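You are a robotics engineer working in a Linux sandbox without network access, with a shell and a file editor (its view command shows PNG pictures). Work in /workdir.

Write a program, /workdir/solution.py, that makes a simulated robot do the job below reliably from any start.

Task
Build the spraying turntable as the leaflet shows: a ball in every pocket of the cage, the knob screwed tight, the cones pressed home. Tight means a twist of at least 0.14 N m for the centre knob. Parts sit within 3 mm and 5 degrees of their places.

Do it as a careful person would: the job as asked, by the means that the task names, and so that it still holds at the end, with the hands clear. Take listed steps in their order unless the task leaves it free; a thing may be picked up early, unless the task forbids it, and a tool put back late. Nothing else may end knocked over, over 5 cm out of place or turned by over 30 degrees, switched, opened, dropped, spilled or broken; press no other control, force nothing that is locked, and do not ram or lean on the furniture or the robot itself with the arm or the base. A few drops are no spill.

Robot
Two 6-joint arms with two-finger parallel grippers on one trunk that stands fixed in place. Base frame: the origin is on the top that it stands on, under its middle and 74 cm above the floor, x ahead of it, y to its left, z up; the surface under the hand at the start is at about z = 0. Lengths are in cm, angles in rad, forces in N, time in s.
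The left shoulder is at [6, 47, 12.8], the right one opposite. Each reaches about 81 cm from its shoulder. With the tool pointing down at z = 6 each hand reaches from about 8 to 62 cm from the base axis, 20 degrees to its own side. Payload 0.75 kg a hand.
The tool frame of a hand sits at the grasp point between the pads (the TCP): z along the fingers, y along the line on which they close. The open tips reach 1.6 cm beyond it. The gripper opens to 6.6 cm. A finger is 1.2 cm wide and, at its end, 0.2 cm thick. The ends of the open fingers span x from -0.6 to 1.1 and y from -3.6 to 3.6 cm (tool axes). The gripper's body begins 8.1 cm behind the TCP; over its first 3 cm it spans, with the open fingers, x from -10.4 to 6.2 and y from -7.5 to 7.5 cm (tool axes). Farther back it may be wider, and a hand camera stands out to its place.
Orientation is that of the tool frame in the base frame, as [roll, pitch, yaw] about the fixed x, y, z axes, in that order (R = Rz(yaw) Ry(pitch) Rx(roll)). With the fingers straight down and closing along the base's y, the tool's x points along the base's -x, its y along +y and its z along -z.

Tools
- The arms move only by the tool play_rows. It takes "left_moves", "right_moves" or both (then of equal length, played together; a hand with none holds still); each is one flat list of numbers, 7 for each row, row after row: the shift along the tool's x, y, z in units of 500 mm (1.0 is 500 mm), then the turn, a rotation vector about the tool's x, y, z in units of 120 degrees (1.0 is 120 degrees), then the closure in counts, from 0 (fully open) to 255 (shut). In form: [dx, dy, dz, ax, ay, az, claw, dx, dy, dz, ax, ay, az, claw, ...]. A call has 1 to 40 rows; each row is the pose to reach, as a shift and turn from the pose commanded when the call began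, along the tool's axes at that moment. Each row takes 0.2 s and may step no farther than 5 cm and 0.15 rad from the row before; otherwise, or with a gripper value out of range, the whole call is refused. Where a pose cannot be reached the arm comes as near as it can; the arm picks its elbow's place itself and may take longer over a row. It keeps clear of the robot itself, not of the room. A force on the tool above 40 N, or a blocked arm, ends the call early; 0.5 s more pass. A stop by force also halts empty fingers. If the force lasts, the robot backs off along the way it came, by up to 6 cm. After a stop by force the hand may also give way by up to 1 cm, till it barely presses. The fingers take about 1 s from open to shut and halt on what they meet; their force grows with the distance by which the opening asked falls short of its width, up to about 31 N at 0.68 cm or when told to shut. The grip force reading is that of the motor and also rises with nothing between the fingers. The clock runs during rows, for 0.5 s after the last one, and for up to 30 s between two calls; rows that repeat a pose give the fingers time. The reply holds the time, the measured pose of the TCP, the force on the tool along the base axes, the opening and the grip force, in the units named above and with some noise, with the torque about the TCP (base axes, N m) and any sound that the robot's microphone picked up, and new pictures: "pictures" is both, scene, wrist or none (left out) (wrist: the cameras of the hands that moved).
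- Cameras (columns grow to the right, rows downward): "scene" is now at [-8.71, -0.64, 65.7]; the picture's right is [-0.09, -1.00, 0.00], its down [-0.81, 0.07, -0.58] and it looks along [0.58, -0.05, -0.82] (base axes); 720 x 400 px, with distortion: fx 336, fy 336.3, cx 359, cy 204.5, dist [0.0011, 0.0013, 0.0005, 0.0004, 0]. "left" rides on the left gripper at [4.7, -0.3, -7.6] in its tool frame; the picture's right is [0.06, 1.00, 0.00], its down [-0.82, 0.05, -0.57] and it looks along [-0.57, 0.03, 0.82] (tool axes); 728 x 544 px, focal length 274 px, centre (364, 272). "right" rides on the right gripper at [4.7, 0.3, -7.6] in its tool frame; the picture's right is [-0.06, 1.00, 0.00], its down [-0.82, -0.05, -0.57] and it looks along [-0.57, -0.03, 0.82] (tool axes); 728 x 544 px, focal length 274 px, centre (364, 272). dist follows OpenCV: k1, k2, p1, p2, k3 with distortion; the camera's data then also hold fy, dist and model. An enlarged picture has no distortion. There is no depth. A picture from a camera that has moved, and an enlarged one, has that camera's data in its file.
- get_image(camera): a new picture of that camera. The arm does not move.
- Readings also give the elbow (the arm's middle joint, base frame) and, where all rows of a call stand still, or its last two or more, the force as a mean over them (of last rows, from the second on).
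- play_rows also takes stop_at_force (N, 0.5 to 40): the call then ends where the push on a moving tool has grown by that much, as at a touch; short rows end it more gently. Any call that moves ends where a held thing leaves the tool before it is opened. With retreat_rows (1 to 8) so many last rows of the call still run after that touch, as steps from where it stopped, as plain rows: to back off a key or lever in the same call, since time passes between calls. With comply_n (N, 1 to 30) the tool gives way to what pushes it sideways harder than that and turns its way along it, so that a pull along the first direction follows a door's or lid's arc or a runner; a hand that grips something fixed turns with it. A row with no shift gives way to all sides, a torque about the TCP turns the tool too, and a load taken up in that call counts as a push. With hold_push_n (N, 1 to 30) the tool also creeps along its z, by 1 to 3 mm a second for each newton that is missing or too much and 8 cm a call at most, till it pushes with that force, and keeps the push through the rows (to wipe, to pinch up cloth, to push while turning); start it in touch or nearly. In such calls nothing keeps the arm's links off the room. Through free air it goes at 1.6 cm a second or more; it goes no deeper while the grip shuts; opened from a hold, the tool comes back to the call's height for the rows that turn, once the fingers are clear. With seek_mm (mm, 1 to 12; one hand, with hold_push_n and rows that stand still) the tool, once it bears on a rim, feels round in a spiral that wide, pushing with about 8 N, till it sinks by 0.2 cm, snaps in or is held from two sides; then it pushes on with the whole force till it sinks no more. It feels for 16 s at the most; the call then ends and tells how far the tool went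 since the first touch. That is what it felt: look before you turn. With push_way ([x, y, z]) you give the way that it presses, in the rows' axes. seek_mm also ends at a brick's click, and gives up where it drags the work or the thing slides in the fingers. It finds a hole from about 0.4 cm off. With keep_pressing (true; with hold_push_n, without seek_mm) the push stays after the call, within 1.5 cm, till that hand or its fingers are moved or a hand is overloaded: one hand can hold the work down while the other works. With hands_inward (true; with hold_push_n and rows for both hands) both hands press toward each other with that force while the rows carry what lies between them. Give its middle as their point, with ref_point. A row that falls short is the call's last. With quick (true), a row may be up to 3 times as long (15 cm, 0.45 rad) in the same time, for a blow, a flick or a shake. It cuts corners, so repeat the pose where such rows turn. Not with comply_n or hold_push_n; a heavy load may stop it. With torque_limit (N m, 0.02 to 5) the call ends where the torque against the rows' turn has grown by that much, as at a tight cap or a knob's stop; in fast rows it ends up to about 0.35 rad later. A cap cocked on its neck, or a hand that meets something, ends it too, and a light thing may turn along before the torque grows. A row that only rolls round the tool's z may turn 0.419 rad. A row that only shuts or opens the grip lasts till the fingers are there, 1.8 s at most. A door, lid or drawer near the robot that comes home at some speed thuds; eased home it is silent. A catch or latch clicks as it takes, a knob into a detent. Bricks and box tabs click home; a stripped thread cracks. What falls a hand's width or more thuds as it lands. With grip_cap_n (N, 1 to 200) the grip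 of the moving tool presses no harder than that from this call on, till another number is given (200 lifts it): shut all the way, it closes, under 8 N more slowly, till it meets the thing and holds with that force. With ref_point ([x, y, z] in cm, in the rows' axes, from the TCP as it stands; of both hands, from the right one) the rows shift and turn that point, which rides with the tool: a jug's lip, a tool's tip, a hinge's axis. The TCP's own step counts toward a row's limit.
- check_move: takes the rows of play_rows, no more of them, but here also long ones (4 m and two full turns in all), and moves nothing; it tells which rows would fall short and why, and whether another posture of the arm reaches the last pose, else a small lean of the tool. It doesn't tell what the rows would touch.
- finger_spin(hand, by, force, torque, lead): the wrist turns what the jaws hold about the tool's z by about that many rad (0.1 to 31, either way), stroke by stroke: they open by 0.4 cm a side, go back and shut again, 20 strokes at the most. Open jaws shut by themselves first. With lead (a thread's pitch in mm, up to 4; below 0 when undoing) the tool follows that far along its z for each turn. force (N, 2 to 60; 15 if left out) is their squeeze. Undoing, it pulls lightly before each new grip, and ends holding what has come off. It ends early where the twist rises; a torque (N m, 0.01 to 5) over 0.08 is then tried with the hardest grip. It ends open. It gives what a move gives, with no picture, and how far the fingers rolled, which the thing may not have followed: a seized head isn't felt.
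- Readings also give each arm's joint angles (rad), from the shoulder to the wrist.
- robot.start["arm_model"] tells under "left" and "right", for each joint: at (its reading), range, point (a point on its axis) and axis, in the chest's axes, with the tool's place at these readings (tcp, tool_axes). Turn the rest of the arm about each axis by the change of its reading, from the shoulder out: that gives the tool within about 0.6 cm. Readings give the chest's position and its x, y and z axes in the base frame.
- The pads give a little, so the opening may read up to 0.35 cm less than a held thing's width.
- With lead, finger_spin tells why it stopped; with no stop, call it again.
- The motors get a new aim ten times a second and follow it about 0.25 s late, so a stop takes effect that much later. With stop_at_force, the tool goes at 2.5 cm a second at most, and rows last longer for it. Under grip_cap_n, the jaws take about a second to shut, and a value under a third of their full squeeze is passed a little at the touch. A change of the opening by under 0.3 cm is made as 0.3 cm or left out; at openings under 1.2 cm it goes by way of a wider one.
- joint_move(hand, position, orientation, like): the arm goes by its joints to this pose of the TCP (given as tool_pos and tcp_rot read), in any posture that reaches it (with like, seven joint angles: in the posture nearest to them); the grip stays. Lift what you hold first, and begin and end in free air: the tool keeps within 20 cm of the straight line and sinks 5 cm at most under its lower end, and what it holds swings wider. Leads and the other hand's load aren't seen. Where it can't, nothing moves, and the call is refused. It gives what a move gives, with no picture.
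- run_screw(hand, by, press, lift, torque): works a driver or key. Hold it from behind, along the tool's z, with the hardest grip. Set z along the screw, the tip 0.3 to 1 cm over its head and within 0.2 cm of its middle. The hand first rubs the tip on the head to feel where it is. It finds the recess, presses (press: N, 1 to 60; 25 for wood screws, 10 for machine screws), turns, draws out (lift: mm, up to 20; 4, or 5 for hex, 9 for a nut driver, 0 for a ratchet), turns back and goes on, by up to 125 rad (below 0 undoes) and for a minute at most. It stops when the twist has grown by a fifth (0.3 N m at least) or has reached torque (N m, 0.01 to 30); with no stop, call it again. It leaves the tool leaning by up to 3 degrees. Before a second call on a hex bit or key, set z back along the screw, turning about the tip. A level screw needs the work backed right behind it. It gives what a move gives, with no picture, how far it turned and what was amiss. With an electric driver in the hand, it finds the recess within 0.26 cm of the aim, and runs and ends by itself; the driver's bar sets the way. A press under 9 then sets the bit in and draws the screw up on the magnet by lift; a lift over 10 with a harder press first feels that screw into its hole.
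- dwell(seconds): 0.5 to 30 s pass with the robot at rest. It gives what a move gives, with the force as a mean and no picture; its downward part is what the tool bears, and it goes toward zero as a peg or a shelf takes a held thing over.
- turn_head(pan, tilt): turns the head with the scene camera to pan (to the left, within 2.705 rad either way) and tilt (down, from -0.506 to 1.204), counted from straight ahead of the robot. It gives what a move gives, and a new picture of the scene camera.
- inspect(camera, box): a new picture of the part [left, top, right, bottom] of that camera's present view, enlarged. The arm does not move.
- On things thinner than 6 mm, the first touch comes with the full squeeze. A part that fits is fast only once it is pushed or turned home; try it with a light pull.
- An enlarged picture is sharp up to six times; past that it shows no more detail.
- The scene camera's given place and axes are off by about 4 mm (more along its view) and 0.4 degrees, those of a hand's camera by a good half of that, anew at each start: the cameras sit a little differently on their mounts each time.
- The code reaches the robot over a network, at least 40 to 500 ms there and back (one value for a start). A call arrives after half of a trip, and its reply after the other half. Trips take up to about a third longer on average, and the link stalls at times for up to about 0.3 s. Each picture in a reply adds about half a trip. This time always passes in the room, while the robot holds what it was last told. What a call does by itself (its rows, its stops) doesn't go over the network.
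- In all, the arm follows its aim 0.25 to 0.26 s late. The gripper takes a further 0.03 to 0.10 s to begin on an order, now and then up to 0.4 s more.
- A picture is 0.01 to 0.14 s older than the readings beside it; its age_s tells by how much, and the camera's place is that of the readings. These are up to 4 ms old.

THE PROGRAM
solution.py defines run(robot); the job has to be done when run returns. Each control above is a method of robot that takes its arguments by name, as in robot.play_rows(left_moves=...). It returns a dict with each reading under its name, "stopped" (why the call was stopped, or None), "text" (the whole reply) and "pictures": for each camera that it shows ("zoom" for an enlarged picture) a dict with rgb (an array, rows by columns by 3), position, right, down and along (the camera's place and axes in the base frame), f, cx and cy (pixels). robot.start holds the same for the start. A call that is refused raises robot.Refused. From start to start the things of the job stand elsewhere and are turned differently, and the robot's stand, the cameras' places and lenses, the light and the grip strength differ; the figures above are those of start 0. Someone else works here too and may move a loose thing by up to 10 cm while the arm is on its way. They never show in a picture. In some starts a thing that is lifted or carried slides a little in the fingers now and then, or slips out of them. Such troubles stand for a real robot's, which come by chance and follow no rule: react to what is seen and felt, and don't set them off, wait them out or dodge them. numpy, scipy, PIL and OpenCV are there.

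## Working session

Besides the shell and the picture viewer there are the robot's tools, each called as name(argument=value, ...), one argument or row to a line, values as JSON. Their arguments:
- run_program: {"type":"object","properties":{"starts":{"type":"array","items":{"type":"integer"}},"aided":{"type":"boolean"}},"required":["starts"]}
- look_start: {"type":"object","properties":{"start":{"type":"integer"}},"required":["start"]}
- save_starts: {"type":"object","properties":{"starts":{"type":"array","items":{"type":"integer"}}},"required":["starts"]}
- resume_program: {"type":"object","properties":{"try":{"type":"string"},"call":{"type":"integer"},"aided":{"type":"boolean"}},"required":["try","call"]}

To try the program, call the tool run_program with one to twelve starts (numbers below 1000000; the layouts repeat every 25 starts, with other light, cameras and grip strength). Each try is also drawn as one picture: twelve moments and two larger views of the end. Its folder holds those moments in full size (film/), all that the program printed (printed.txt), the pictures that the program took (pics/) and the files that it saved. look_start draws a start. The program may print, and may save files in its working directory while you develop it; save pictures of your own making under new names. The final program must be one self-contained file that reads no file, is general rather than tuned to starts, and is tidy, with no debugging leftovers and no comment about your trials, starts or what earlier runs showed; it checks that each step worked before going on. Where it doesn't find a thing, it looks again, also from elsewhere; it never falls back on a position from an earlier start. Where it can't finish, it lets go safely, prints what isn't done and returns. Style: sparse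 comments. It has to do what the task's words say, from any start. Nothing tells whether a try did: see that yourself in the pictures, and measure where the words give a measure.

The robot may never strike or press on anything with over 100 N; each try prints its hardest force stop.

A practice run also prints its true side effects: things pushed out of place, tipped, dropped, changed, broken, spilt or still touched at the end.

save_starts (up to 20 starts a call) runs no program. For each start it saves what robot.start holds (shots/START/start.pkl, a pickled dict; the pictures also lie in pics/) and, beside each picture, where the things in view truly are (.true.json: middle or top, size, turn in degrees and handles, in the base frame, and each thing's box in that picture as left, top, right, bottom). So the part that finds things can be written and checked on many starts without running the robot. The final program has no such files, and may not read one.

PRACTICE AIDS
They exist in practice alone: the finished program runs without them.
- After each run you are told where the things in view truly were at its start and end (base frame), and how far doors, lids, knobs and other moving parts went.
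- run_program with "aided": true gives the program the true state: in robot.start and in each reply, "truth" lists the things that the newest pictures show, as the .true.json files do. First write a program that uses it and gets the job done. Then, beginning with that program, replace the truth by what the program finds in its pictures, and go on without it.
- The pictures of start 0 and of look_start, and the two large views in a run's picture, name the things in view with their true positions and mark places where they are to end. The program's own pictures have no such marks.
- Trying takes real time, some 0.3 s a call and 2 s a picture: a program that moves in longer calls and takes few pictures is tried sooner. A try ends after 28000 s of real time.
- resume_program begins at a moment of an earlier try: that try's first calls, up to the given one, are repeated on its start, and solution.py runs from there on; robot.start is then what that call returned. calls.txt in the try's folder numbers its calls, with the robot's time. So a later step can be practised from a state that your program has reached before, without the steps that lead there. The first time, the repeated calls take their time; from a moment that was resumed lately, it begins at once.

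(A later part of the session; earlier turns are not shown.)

View /workdir/runs/036_start104/film.png

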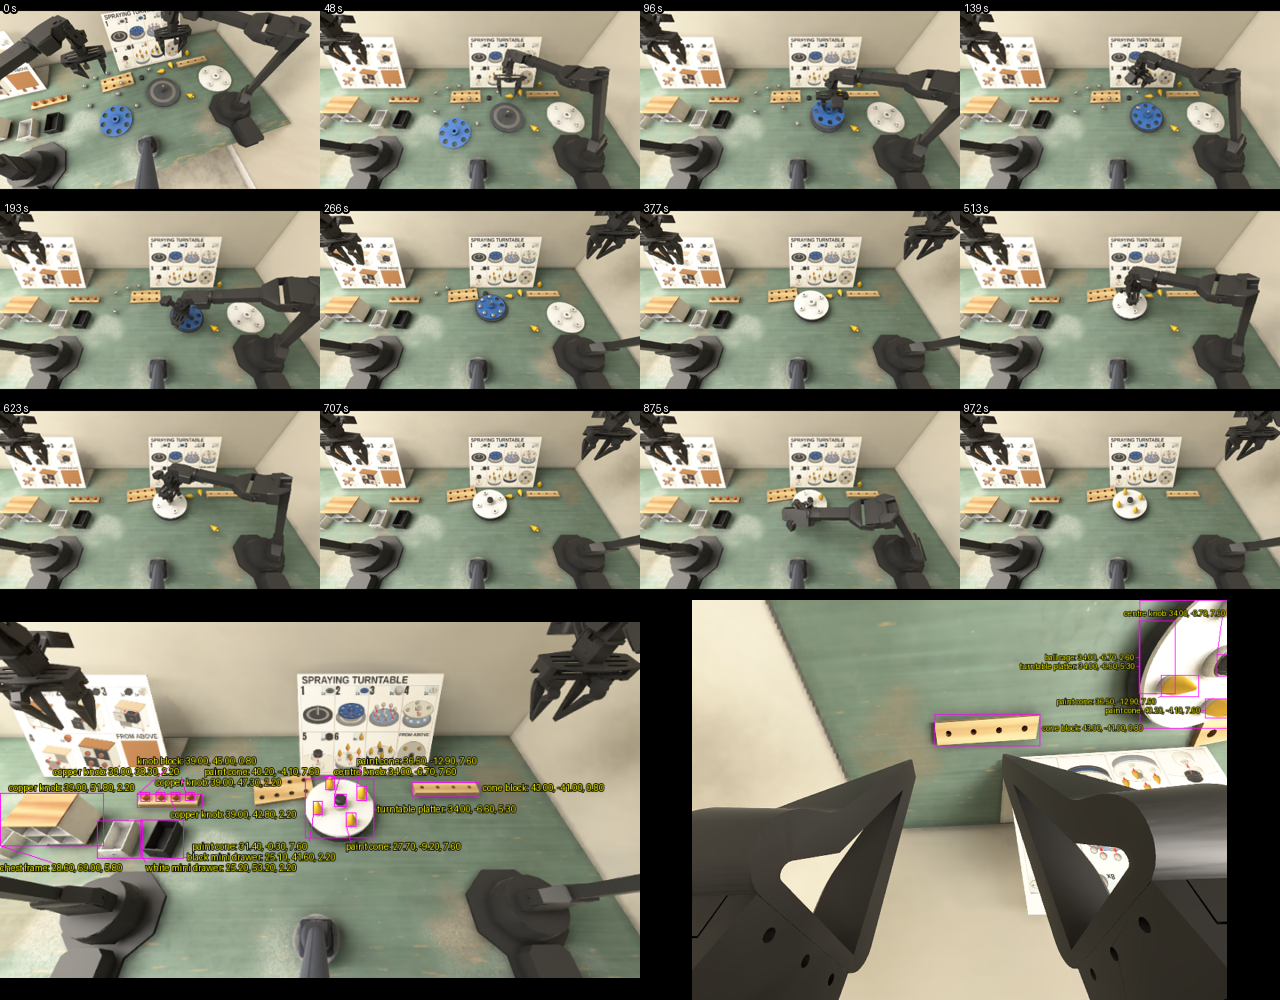

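```bash
cd /workdir && wc -l src/*.py && cat src/f_job.py
```

```text
   74 src/a_geometry.py
  285 src/b_vision.py
  228 src/c_finding.py
  322 src/d_arm.py
  253 src/e_bench.py
  580 src/f_job.py
 1742 total
from e_bench import *  #dev


# ---------------------------------------------------------------- handling parts

PARKS = {'left': frame([36, 50, 32], DOWN), 'right': frame([36, -45, 34], DOWN)}
SIGHTINGS, PATIENCE = 7, 7
FIT_PLAN, UNFIT_PLAN = 9.0, 45.0
STUD, CLEAR_OF_POST, STROKE, TWIST = 7.55, 10.0, 2.55, 0.24


def standoff(tool):
    return shifted(tool, 2.5 * Z - 3 * tool[..., :3, 2])


class Handling:
    """Calibrating the arms, choosing grips, and taking parts up and setting them down."""

    def __init__(self, robot):
        self.robot, self.bench = robot, Bench(robot)
        self.arms, self.misses = [Arm(robot, name) for name in PARKS], []

    def travel(self, arm, goal):
        for other in self.arms:
            if other is not arm:
                self.park(other)
        opening = FULL_WIDTH * (1 - arm.claw / 255) if arm.load is None else arm.load.width
        arm.travel(arm.route(goal, self.bench.blocks(), opening))

    def park(self, arm):
        if not arm.parked:
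            if self.bench.stack is not None:
                self.withdraw(arm)
                arm.travel(arm.route(PARKS[arm.name], self.bench.blocks(), arm.width))
            if not arm.command_known:
                arm.jump(PARKS[arm.name])
            arm.parked = True

    def withdraw(self, arm):
        """Free a hand from whatever it was at, keeping hold of a part that it carries."""
        arm.trim = np.zeros(6)
        if arm.load and not arm.holding():
            arm.load = None
        if arm.load is None and arm.claw > 250:
            arm.go(arm.pose())
            arm.grip(arm.width + 1.2)
        lowest = apply(arm.pose() @ arm.held, arm.load.bulk[:, :3])[:, 2].min() if arm.load else arm.pose()[2, 3]
        if lowest < 10:
            arm.rise(min(10.5 - lowest, 8), 1.0)

    def survey(self):
        for arm in self.arms:
            self.park(arm)
        self.bench.survey()

    def search(self, kind):
        """Look over the table with the hands' cameras, beginning behind the turntable."""
        bench = self.bench
        behind = bench.stack[:3, 3] + 13 * unit((bench.stack[:3, 3] - bench.wide['position']) * [1, 1, 0])
        for x, y in [behind[:2]] + [(x, y) for y in (-25, 22, -55, 42, 0) for x in (52, 33, 16)]:
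            tools = (frame([x, y, 0], SPINS) @ frame(R=turn([[0, 0.3, 0], [0, 0.7, 0]]) @ DOWN)[:, None]).reshape(-1, 4, 4)
            tools = tools @ frame([-4, 0, -20])
            costs = [arm.cost(arm.posture(tools), FULL_WIDTH, bench.blocks()) + abs(tools[:, 0, 1]) for arm in self.arms]
            which, k = np.unravel_index(np.argmin(costs), np.shape(costs))
            arm = self.arms[which]
            if costs[which][k] > 5:
                continue
            arm.set_opening(FULL_WIDTH)
            self.travel(arm, tools[k])
            top = TopView(arm.look()[0])
            boxes = [b for b in bench.clutter if b.top > BOARD_TOP and kind is not CONES]
            top.rule_out(bench.room + bench.own + boxes + bench.stack_blocks() + bench.loose_blocks())
            centres, radii, _ = arm.spheres(arm.q[None], FULL_WIDTH)
            top.rule_out_spheres(centres[0, :2 * len(FINGER)], radii[:2 * len(FINGER)] + 0.5)
            top.free &= norm(top.points - [x, y, 0]) < 22
            found = bench.find_small(top, kind) if kind not in SEAT else [bench.find_disc(top, kind, 0)]
            bench.loose[kind] += [T for T in found if T is not None and self.doubt(T) < 12]
            say('search', kind.name, arm.name, x, y, [T[:3, 3] for T in bench.loose[kind]])  #dev
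            show('search', top.view, [(kind.shape, Body(T)) for T in bench.loose[kind]])  #dev
            if self.candidates(kind):
                return
        self.misses = []
        raise Setback(f'no loose {kind.name} is to be found')

    def calibrate(self, arm):
        """Look at the discs from the postures that tell most about the errors of the arm's readings."""
        if len(arm.sightings) >= SIGHTINGS:
            return
        bench = self.bench
        discs = [(bench.top.shape, Body(bench.stack))] + [(k.shape, Body(T)) for k in SEAT for T in bench.loose.get(k, [])]
        discs.sort(key=lambda d: norm(d[1].T[:3, 3] - arm.chain.shoulder))
        leans = turn([[0, 0, 0], [0, 0.6, 0], [0, -0.6, 0], [0.55, 0, 0], [-0.55, 0, 0]]) @ DOWN
        tools = np.concatenate([frame(body.T[:3, 3] + 2 * Z, SPINS[::2, None, :3, :3] @ leans).reshape(-1, 4, 4)
                                for _, body in discs[:2]]) @ frame([-0.5, 0, -12.5])
        q = arm.posture(tools)
        cost = arm.cost(q, FULL_WIDTH, bench.blocks())
        for nudge in (*ring(4, 2.5), -3 * Z):
            cost += arm.cost(arm.posture(shifted(tools, nudge)), FULL_WIDTH, bench.blocks()) / 3
        tools, q, cost = tools[cost < 4], q[cost < 4], cost[cost < 4]
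        while len(arm.sightings) < SIGHTINGS:
            J = arm.camera_model(q)[1] / np.repeat([0.06, 0.003], 3)[:, None]
            news = np.linalg.slogdet(np.eye(6) + J @ arm.error_cov @ np.swapaxes(J, 1, 2))[1]
            k = (news - cost - 0.7 * abs(q - arm.q).max(1)).argmax()
            cost[k] = np.inf
            self.travel(arm, tools[k])
            if not arm.sightings:
                gains = TopView(arm.look()[0]).gains
                arm.gains = arm.gains * gains / gains.mean()
            view, hand = arm.look((1.5, 1.5, 1.5, 0.1, 0.1, 0.1))
            near = [(view, shape, body) for shape, body in discs if norm(body.T[:3, 3] - hand.T[:3, 3]) < 25]
            near.sort(key=lambda s: norm(s[2].T[:3, 3] - apply(hand.T, 12 * Z)))
            J = arm.camera_model(arm.q[None])[1][0]
            doubt = np.sqrt(np.diag(J @ arm.error_cov @ J.T)[3:5].max())
            tries, steps = [], (0, -0.07, 0.07) if doubt > 0.02 else (0,)
            for guess in [hand.prior @ frame(R=turn([a, b, 0])) for a in steps for b in steps]:
                hand.T = guess
                fit(near[:1], (20, 14, 9, 5))
                tries.append((fit(near, (5, 3, 2))[0], hand.T, hand.cov))
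            share, hand.T, hand.cov = max(tries, key=lambda t: t[0])
            say('calibrate', arm.name, share, doubt, twist(inv(hand.prior) @ hand.T) * np.repeat([10, 57], 3), arm.gains)  #dev
            show('cal', view, [s[1:] for s in near])  #dev
            if share < 0.35:
                raise Setback(f'the {arm.name} hand does not see a disc where the head did')
            arm.learn(hand)

    # Choosing.

    def doubt(self, part):
        """A cost for places where a part was sought or gripped in vain."""
        return 4.0 * sum(norm(part[:3, 3] - place) < 1.5 for place, _ in self.misses)

    def candidates(self, kind):
        return [T for T in self.bench.loose[kind] if self.doubt(T) < 20]

    def placings(self, arm, kind, held, goals, blocks):
        """Tool poses that put a held part at one of the goals, in any turn; their costs and their goals."""
        helds = frame(held[:3, 3], inv(kind.grips)) if kind is BALLS else held[None]
        tools = goals[:, None, None] @ SPINS[:, None] @ inv(helds)
        which = np.broadcast_to(np.arange(len(goals))[:, None, None], tools.shape[:3]).ravel()
        awkward = np.broadcast_to(kind.awkward * 2 if kind is BALLS else 0, tools.shape[:3]).ravel()
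        tools = tools.reshape(-1, 4, 4)
        above = shifted(tools, (CLEAR_OF_POST - goals[0, 2, 3] if kind in SEAT else 5) * Z)
        down, up = (arm.cost(arm.posture(T), kind.width + 1, blocks) for T in (tools, above))
        return tools, awkward + down + 0.5 * up, which

    def onward(self, arm, kind, goals):
        """For each lean of the grip, the cost of putting the part at a goal."""
        blocks = self.bench.blocks()
        if kind is BALLS:
            return kind.awkward + self.placings(arm, kind, inv(kind.grips[0]), goals, blocks)[1].min()
        return np.array([awkward + self.placings(arm, kind, inv(grip), goals, blocks)[1].min()
                         if awkward < RELAY_ONLY else np.inf for grip, awkward in zip(kind.grips, kind.awkward)])

    def takings(self, arm, kind, part):
        """Grips on a part by turn and lean, and their costs."""
        grips, blocks = SPINS[:, None] @ kind.grips, self.bench.blocks(part)
        tools = part @ grips.reshape(-1, 4, 4)
        q = arm.posture(tools)
        cost = arm.cost(q, kind.opening, blocks) + 0.25 * np.nan_to_num(abs(q[:, 3:] - arm.q[3:]).max(1))
        for _, tried in self.misses:
            cost += 5 * (norm(twist(inv(tried) @ tools) * [1, 1, 1, 4, 4, 4]) < 3)
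        ok = cost < 60
        cost[ok] += 0.5 * arm.cost(arm.posture(standoff(tools[ok])), kind.opening, blocks)
        return grips, cost.reshape(grips.shape[:2])

    def direct_plan(self, kind, parts, onward):
        plans = []
        for arm, then in onward.items():
            for part in parts if then.min() < 100 else ():
                grips, cost = self.takings(arm, kind, part)
                k = np.unravel_index((cost + then).argmin(), cost.shape)
                plans.append(((cost + then)[k] + 0.5 * arm.parked + self.doubt(part), arm, part, grips[k], None))
        return min(plans, key=lambda p: p[0], default=(np.inf,))

    def free_places(self, kind, part=None):
        """Poses on bare table, well clear of everything, the ones that both arms reach first."""
        grid = np.stack(np.meshgrid(np.arange(16, 52, 2.0), np.arange(-40, 41, 2.0), 0), -1).reshape(-1, 3)
        room = np.min([b.distance(grid) for b in self.bench.blocks(part)], 0) - norm(kind.bulk[:, :2]).max()
        reach = np.max([norm(grid - arm.chain.shoulder) for arm in self.arms], 0)
        score, places = np.minimum(room, 8) - 0.35 * np.maximum(reach - 54, 0) - 50 * (room < 3), []
        for _ in range(3):
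            places.append(grid[score.argmax()])
            score[norm(grid - places[-1]) < 10] = -np.inf
        if kind is not CONES:
            return frame(np.array(places) + BALL.radius * Z * (kind is BALLS))
        lying = SPINS[::2] @ frame([-2.2, 0, 1.3], about(Y, np.pi / 2))
        return np.concatenate([shifted(lying, p) for p in places])

    def relay_plan(self, kind, parts, onward):
        """A plan that first lays a part where, and how, it can be taken for its goal."""
        plans = []
        for part in parts:
            places = self.free_places(kind, part)
            later = np.array([self.direct_plan(kind, [T], onward)[0] for T in places])
            best, blocks = later.argsort()[:4], self.bench.blocks(part)
            places, later = places[best], later[best]
            for arm in self.arms:
                grips, cost = self.takings(arm, kind, part)
                cost = cost + kind.awkward % RELAY_ONLY * (kind is not CONES)
                for k in zip(*np.unravel_index(cost.argsort(None)[:8], cost.shape)):
                    _, down, which = self.placings(arm, kind, inv(grips[k]), shifted(places, 0.1 * Z), blocks)
                    total = cost[k] + down + later[which] + self.doubt(part)
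                    plans.append((total.min(), arm, part, grips[k], places[which[total.argmin()]]))
            if min(p[0] for p in plans) < FIT_PLAN:
                break
        return min(plans, key=lambda p: p[0])

    def plan(self, kind, goals):
        parts = self.candidates(kind)[:len(goals)]
        onward = {arm: self.onward(arm, kind, goals) for arm in self.arms}
        plan = self.direct_plan(kind, parts, onward)
        if plan[0] > FIT_PLAN:
            relay = self.relay_plan(kind, parts, onward)
            say('relay', plan[0], relay[0])  #dev
            plan = relay if relay[0] + 4 < plan[0] else plan
        if plan[0] > UNFIT_PLAN:
            raise Setback(f'no hand can get at the {kind.name}')
        say('plan', kind.name, plan[0], plan[1].name, plan[2][:3, 3], 'lean', np.arccos(np.clip(-plan[3][2, 2], -1, 1)), plan[4] is not None and plan[4][:3, 3])  #dev
        return plan[1:]

    # Taking and setting down.

    def fetch(self, kind, goals):
        """Take up a part so that it can be put at one of the goals; gives the arm that holds it."""
        for arm in self.arms:
            if arm.load:
                aside = self.free_places(arm.load)
                onward, back = (self.placings(arm, arm.load, arm.held, g, self.bench.blocks())[1].min() for g in (goals, aside))
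                if arm.load is kind and onward < max(FIT_PLAN, back):
                    return arm
                self.set_down(arm, aside)
        for _ in range(6):
            if not self.candidates(kind):
                self.search(kind)
            arm, part, grip, relay = self.plan(kind, goals)
            if self.take(arm, kind, part, grip):
                if relay is None:
                    return arm
                self.set_down(arm, relay[None])
        raise Setback(f'the {kind.name} could not be brought over')

    def take(self, arm, kind, part, grip):
        """False where the part lies otherwise than planned for."""
        bench = self.bench
        arm.set_opening(kind.opening)
        self.travel(arm, standoff(part @ grip))
        self.misses.append((part[:3, 3], part @ grip))
        view, _ = arm.look()
        seen = bench.recognise(view, kind, part, 0.3 if self.doubt(part) > 4 else 0.42)
        show('take', view, [(kind.shape, Body(part if seen is None else seen))])  #dev
        if seen is None:
            raise Setback(f'the {kind.name} is not where it was')
        bench.remove(kind, part)
        if seen[:3, 2] @ part[:3, 2] < 0.96 or norm(seen[:3, 3] - part[:3, 3]) > 1.6:
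            bench.loose[kind].insert(0, seen)
            self.misses.pop()
            return False
        tool = seen @ grip
        arm.go(shifted(tool, 1.2 * Z))
        arm.correct(shifted(tool, 1.2 * Z), 0.7)
        arm.go(tool, 0.8)
        if not arm.settle(tool, 0.17, 0.17, 3) and not arm.settle(tool, 0.4, 0.35, 3):
            raise Setback(f'the fingers do not get round the {kind.name}')
        arm.grip(0)
        held = inv(arm.pose()) @ seen
        say('grip', arm.width, held[:3, 3])  #dev
        middle = apply(held, kind.middle) * [1, 0, 1]
        squared = swing(held[:3, 2], unit(held[:3, 2] * [1, 0, 1])) @ held[:3, :3]
        arm.load, arm.held = kind, frame(middle, squared) @ frame(-kind.middle)
        self.check_hold(arm)
        arm.rise(3.5, 1.2)
        self.check_hold(arm)
        self.misses.pop()
        return True

    def check_hold(self, arm):
        if not arm.holding():
            name, arm.load = arm.load.name, None
            raise Setback(f'the {name} is not in the fingers')

    def carry(self, arm, goals, hover):
        """Bring the held part over one of the goals; gives its number and the tool's pose there."""
        kind, blocks = arm.load, self.bench.blocks()
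        tools, cost, which = self.placings(arm, kind, arm.held, goals, blocks)
        k = np.argmin(cost + 0.4 * np.nan_to_num(abs(arm.posture(tools) - arm.q).max(1)))
        say('carry', cost[k], which[k], tools[k][:3, 2])  #dev
        if cost[k] > UNFIT_PLAN:
            raise Setback(f'the {kind.name} cannot be brought to its place in this grip')
        self.travel(arm, shifted(tools[k], hover * Z))
        self.check_hold(arm)
        return which[k], tools[k]

    def let_go(self, arm, rise):
        width, arm.load = arm.load.width, None
        arm.grip(width + 1.1)
        arm.rise(rise)

    def set_down(self, arm, places):
        kind = arm.load
        k, tool = self.carry(arm, places, 1.5)
        arm.go(shifted(tool, 0.05 * Z), 0.6)
        arm.settle(tool, 0.5, 0.1, 2)
        self.let_go(arm, 4.5)
        self.bench.loose.setdefault(kind, []).insert(0, places[k])

    def slide_down(self, arm, tool):
        for height in np.r_[np.arange(-arm.miss(tool)[2] - 1.1, 0.3, -1.1), -0.1, -0.4]:
            arm.go(shifted(tool, height * Z), 0.7)
            left = -arm.miss(tool)[2]
            say('   slide', height, arm.miss(tool) * 10)  #dev
            if left < 0.15:
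                return
            arm.correct(shifted(tool, left * Z), 0.4)
        if left > 0.5:
            raise Setback(f'the {arm.load.name} does not slide down the post')

    def notice_slide(self, arm, view, hand):
        """Seek the held part farther down in the fingers, too."""
        guesses = [shifted(arm.held, -sunk * hand.T[2, :3]) for sunk in (0, 0.5, 1)]
        fits = [best_fit([view], arm.load.shape, [T], (0.2, 0.2, 0.2, 0.07, 0.07, 0), (9, 6, 3, 2), hand) for T in guesses]
        share, T = max(fits, key=lambda f: f[0])
        if share > fits[0][0] + 0.25:
            say('SLID', fits[0][0], share, twist(inv(arm.held) @ T) * np.repeat([10, 57], 3))  #dev
            arm.held = T

    def aim(self, arm, seat):
        """The tool pose that puts the held part on a seat of the top disc, by both cameras."""
        bench, kind = self.bench, arm.load
        self.check_hold(arm)
        wide = bench.watch()
        near, hand = arm.look((0.15, 0.15, 0.15, 0.005, 0.005, 0.005))
        if kind is not BALLS:
            self.notice_slide(arm, near, hand)
        stack = Body(bench.stack, (0.5, 0.5, 0.05, 0.003, 0.003, 0.2 * (bench.top is not BASES)))
        grip = Body(frame(apply(arm.held, kind.middle)), (0.25, 0.08, 0.25) + (0.015, 0.07, 0.015), hand)
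        part = Body(frame(-arm.held[:3, :3] @ kind.middle, arm.held), (0, 0, 0, 0, 0, 0.05 * (kind in SEAT)), grip)
        sights = [bench.stack_sights(view, stack, (kind.shape, part)) for view in (near, wide)]
        held = [(view, kind.shape, part) for view in ((near,) if kind is BALLS else (near, wide))]
        sights = [s[0] for s in sights] + held + sights[0][1:] + sights[1][1:]
        shares = fit(sights, (9, 6, 4, 3, 2, 2))
        say('aim', np.array(shares), 'hand', twist(inv(hand.prior) @ hand.T) * np.repeat([10, 57], 3), 'stack', twist(inv(stack.prior) @ stack.T) * np.repeat([10, 57], 3), 'grip', twist(inv(grip.prior) @ grip.T) * np.repeat([10, 57], 3))  #dev
        for view in (near, wide): show('aim', view, [(bench.top.shape, stack), (kind.shape, part)])  #dev
        if max(shares[:2]) < 0.25:
            raise Setback('the turntable is not where it was')
        bench.restack(stack.T)
        arm.held = grip.T @ part.T
        goal, now = hand.prior @ inv(hand.T) @ stack.T @ frame(seat), hand.prior @ arm.held
        upright = np.eye(3) if kind is BALLS else swing(now[:3, 2], goal[:3, 2])
        return frame(goal[:3, 3], upright @ now[:3, :3]) @ inv(arm.held)


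# ---------------------------------------------------------------- the leaflet's steps

class Job(Handling):

    def __init__(self, robot):
        super().__init__(robot)
        self.fast = set()

    def seats(self, points):
        return self.bench.stack @ frame(np.reshape(points, (-1, 3)))

    def free_seats(self, kind, points):
        return [k for k in range(len(points)) if (kind, k) not in self.bench.fitted]

    def fit_disc(self, kind):
        bench = self.bench
        seat, hover = (SEAT[kind] - SEAT[bench.top]) * Z, (8.5 - SEAT[kind]) * Z
        arm = self.fetch(kind, self.seats(seat))
        _, tool = self.carry(arm, self.seats(seat), CLEAR_OF_POST - SEAT[kind])
        for _ in range(4):
            arm.settle(shifted(tool, hover), 0.15, 0.3, 3)
            tool = self.aim(arm, seat)
            arm.settle(shifted(tool, hover), 0.15, 0.3, 3)
            if arm.enter(shifted(tool, (6.7 - SEAT[kind]) * Z), 0.6):
                break
        else:
            raise Setback(f'the {kind.name} does not go over the post')
        self.slide_down(arm, tool)
        bench.cover(kind, arm.pose() @ arm.held)
        self.let_go(arm, 8.3 - SEAT[kind])

    def fit_balls(self):
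        while free := self.free_seats(BALLS, POCKETS):
            mark(self, 'ball')  #dev
            seats = POCKETS[free] + 0.45 * Z
            arm = self.fetch(BALLS, self.seats(seats))
            k, _ = self.carry(arm, self.seats(seats), 1.6)
            tool = self.aim(arm, seats[k])
            arm.go(shifted(tool, 0.7 * Z), 0.8)
            arm.settle(shifted(tool, 0.7 * Z), 0.15, 0.3, 3)
            arm.go(tool, 0.5)
            say('ball down', arm.miss(tool) * 10)  #dev
            self.check_hold(arm)
            self.let_go(arm, 5)
            self.bench.fitted[BALLS, free[k]] = frame(POCKETS[free[k]])

    def come_over(self, key, leans):
        """Bring an open hand down round a part that stands on the turntable."""
        bench, kind, options = self.bench, key[0], []
        part = bench.stack @ frame(bench.fitted[key][:3, 3])
        for arm in self.arms:
            grips, cost = self.takings(arm, kind, part)
            cost = cost + leans * abs(kind.leans) + 0.5 * arm.parked
            options.append((cost.min(), arm, grips[np.unravel_index(cost.argmin(), cost.shape)]))
        cost, arm, grip = min(options, key=lambda o: o[0])
        say('come over', cost, arm.name, 'lean', np.arccos(np.clip(-grip[2, 2], -1, 1)))  #dev
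        if cost > UNFIT_PLAN:
            raise Setback(f'no hand can get at the {kind.name} on the turntable')
        arm.set_opening(kind.opening)
        self.travel(arm, standoff(part @ grip))
        bench.watch()
        tool = frame(apply(bench.stack, bench.fitted[key][:3, 3]), part) @ grip
        arm.go(shifted(tool, 1.5 * Z))
        arm.correct(shifted(tool, 1.5 * Z))
        arm.go(tool, 0.8)
        arm.settle(tool, 0.12, 0.2, 4)
        return arm

    def fit_knob(self):
        self.tighten(self.come_over((KNOBS, 0), 200) if (KNOBS, 0) in self.bench.fitted else self.start_knob())
        self.fast.add((KNOBS, 0))

    def start_knob(self):
        """Set the knob on the stud and turn it till a light pull no longer lifts it."""
        seat = (STUD - SEAT[PLATTERS]) * Z
        arm = self.fetch(KNOBS, self.seats(seat))
        self.carry(arm, self.seats(seat), 1.8)
        for _ in range(4):
            arm.roll(-STROKE)
            tool = self.aim(arm, seat)
            arm.settle(shifted(tool, 0.8 * Z), 0.2, 0.3, 2)
            arm.enter(tool, -0.05)
            arm.press(tool, 5)
            arm.load = None
            arm.roll(STROKE, 0.3)
            low = arm.pose()
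            arm.trim = np.zeros(6)
            arm.press(low, -5)
            if arm.miss(low)[2] > -0.35:
                arm.press(low, 0)
                arm.grip(KNOBS.opening)
                self.bench.fitted[KNOBS, 0] = frame(seat)
                return arm
            arm.load = KNOBS
            arm.rise(1.5)
        raise Setback('the knob does not take the thread')

    def tighten(self, arm):
        """Strokes of the wrist, gripping anew for each, till the knob is tight."""
        running = []
        for _ in range(14):
            arm.roll(-STROKE)
            self.bench.watch()
            upright = swing(arm.pose()[:3, 2], -Z) @ arm.pose()[:3, :3]
            arm.settle(frame([*self.bench.stack[:2, 3], 9.05], upright), 0.12, 0.2, 5)
            arm.grip(0)
            if abs(arm.width - KNOBS.width) > 0.4:
                raise Setback('the knob is not between the fingers')
            while arm.wrist() < STROKE - 0.01:
                if arm.roll(STROKE, 0.25, torque_limit=0.1):
                    running.append(arm.torque())
                    say('running', running[-1], arm.pose()[:3, 3])  #dev
                    break
                if self.turn_home(arm, np.clip(np.median(running or 0), 0, 0.1)):
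                    arm.roll(arm.wrist() - 0.03)
                    arm.grip(KNOBS.opening)
                    return arm.rise(5)
            arm.grip(KNOBS.opening)
        raise Setback('the knob does not get tight')

    def turn_home(self, arm, friction):
        """Small turns till the twist is well past what is asked. False where the knob still runs freely."""
        arm.press(arm.pose(), 2)
        twists = [0]
        while arm.wrist() < STROKE + 0.4 and len(twists) < (22 if np.mean(twists[-3:]) > 0.06 else 7):
            arm.roll(arm.wrist() + 0.04)
            twists.append(arm.torque() - friction)
            say('twist', arm.q[5], twists[-1], arm.force[2])  #dev
            if len(twists) > 2 and np.mean(twists[-2:]) > TWIST:
                return True
        return False

    def fit_cones(self):
        for _ in range(len(SOCKETS) * 2):
            mark(self, 'cone')  #dev
            standing = [key for key in self.bench.fitted if key not in self.fast]
            if standing:
                self.press_home(standing[0])
            elif free := self.free_seats(CONES, SOCKETS):
                self.set_cone(free)

    def set_cone(self, free):
        """Put a cone's peg into a socket, far enough to stand."""
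        arm = self.fetch(CONES, self.seats(SOCKETS[free]))
        k = free[self.carry(arm, self.seats(SOCKETS[free]), 1.0)[0]]
        for nudge in [0 * Z] * 3 + list(ring(5, 0.11)):
            tool = shifted(self.aim(arm, SOCKETS[k]), nudge)
            arm.enter(tool, 0.25)
            for force, least in ((4, -0.15), (7, 0.05), (10, 0.15)):
                if least < arm.miss(tool)[2] < 0.5:
                    arm.press(tool, force)
            if arm.miss(tool)[2] > 0.44:
                break
            arm.go(shifted(tool, 0.6 * Z), 0.6)
        else:
            raise Setback('the cone does not go into its socket')
        self.check_hold(arm)
        self.bench.fitted[CONES, k] = frame(SOCKETS[k] - min(arm.miss(tool)[2], PEG) * Z)
        arm.press(tool, 0)
        self.let_go(arm, 5)

    def press_home(self, key):
        """Take a standing cone from above, and press harder till it snaps home."""
        arm = self.come_over(key, 10)
        arm.grip(0)
        if abs(arm.width - CONES.width) > 0.4:
            raise Setback('the cone is not between the fingers')
        line, snapped = arm.pose(), False
        for force in np.arange(6, 31, 3):
            arm.press(line, force)
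            snapped = 'snap' in arm.heard
            if snapped or norm(arm.force) > 34:
                break
        arm.press(line, 0)
        arm.grip(CONES.opening)
        arm.rise(5)
        self.bench.fitted[key] = frame(LOWEST[key])
        self.fast.add(key)

    def steps_left(self):
        top = self.bench.top
        steps = [('the cage on the base', top is BASES, lambda: self.fit_disc(CAGES)),
                 ('a ball in every pocket', top is not PLATTERS and self.free_seats(BALLS, POCKETS), self.fit_balls),
                 ('the platter on the balls', top is not PLATTERS, lambda: self.fit_disc(PLATTERS)),
                 ('the knob screwed tight', (KNOBS, 0) not in self.fast, self.fit_knob),
                 ('the cones pressed home', len(self.fast) < len(LOWEST), self.fit_cones)]
        return [(name, step) for name, left, step in steps if left]

    def work(self):
        """Look at how things stand and do the next open step, till none is left or no more headway is made."""
        furthest, idle = (), 0
        while idle < PATIENCE:
            idle += 1
            try:
                mark(self, 'round')  #dev
                self.survey()
                self.fast = {key for key in self.fast if self.bench.proud(key) < 0.2}
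                if not self.steps_left():
                    return True
                headway = SEAT[self.bench.top], len(self.bench.fitted), len(self.fast)
                if headway > furthest:
                    furthest, idle = headway, 0
                for arm in self.arms:
                    self.calibrate(arm)
                mark(self, self.steps_left()[0][0])  #dev
                self.steps_left()[0][1]()
            except Exception as trouble:
                say('SETBACK', trouble, '' if isinstance(trouble, Setback) else _tb.format_exc())  #dev
                print('Setback:', trouble)
        return False

    def give_up(self):
        for arm in self.arms:
            try:
                self.withdraw(arm)
                if arm.load:
                    self.set_down(arm, self.free_places(arm.load))
                self.park(arm)
            except Exception as trouble:
                print('Setback:', trouble)
        print('Not done:', ', '.join(name for name, _ in self.steps_left()) or 'the last check')


def run(robot):
    job = Job(robot)
    if job.work():
        print('The turntable is built.')
    else:
        job.give_up()
```

```bash
cd /workdir && cat runs/036_start104/printed.txt; ls runs/036_start104/film runs/036_start119/film; cat runs/036_start119/printed.txt
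```

```text
Setback: the left arm stopped in row 10 (left hand): the arm was blocked (hand on something outside); the commanded pose is now the measured one
Setback: the right arm stopped in row 3 (right hand): the force on the tool passed its limit at 40 N (the readings are from after the stop); the commanded pose is now the measured one
Setback: the turntable is not where it was
The turntable is built.
runs/036_start104/film:
00_0s.png
01_48s.png
02_96s.png
03_139s.png
04_193s.png
05_266s.png
06_377s.png
07_513s.png
08_623s.png
09_707s.png
10_875s.png
11_972s.png

runs/036_start119/film:
00_0s.png
01_49s.png
02_93s.png
03_154s.png
04_245s.png
05_360s.png
06_496s.png
07_651s.png
08_769s.png
09_938s.png
10_1043s.png
11_1196s.png
Setback: the knob is not between the fingers
Setback: no loose knob is to be found
Setback: no loose knob is to be found
Setback: no loose knob is to be found
Setback: no loose knob is to be found
Setback: the knob is not in the fingers
Setback: no loose knob is to be found
Setback: no hand can get at the knob
Not done: the knob screwed tight, the cones pressed home
```

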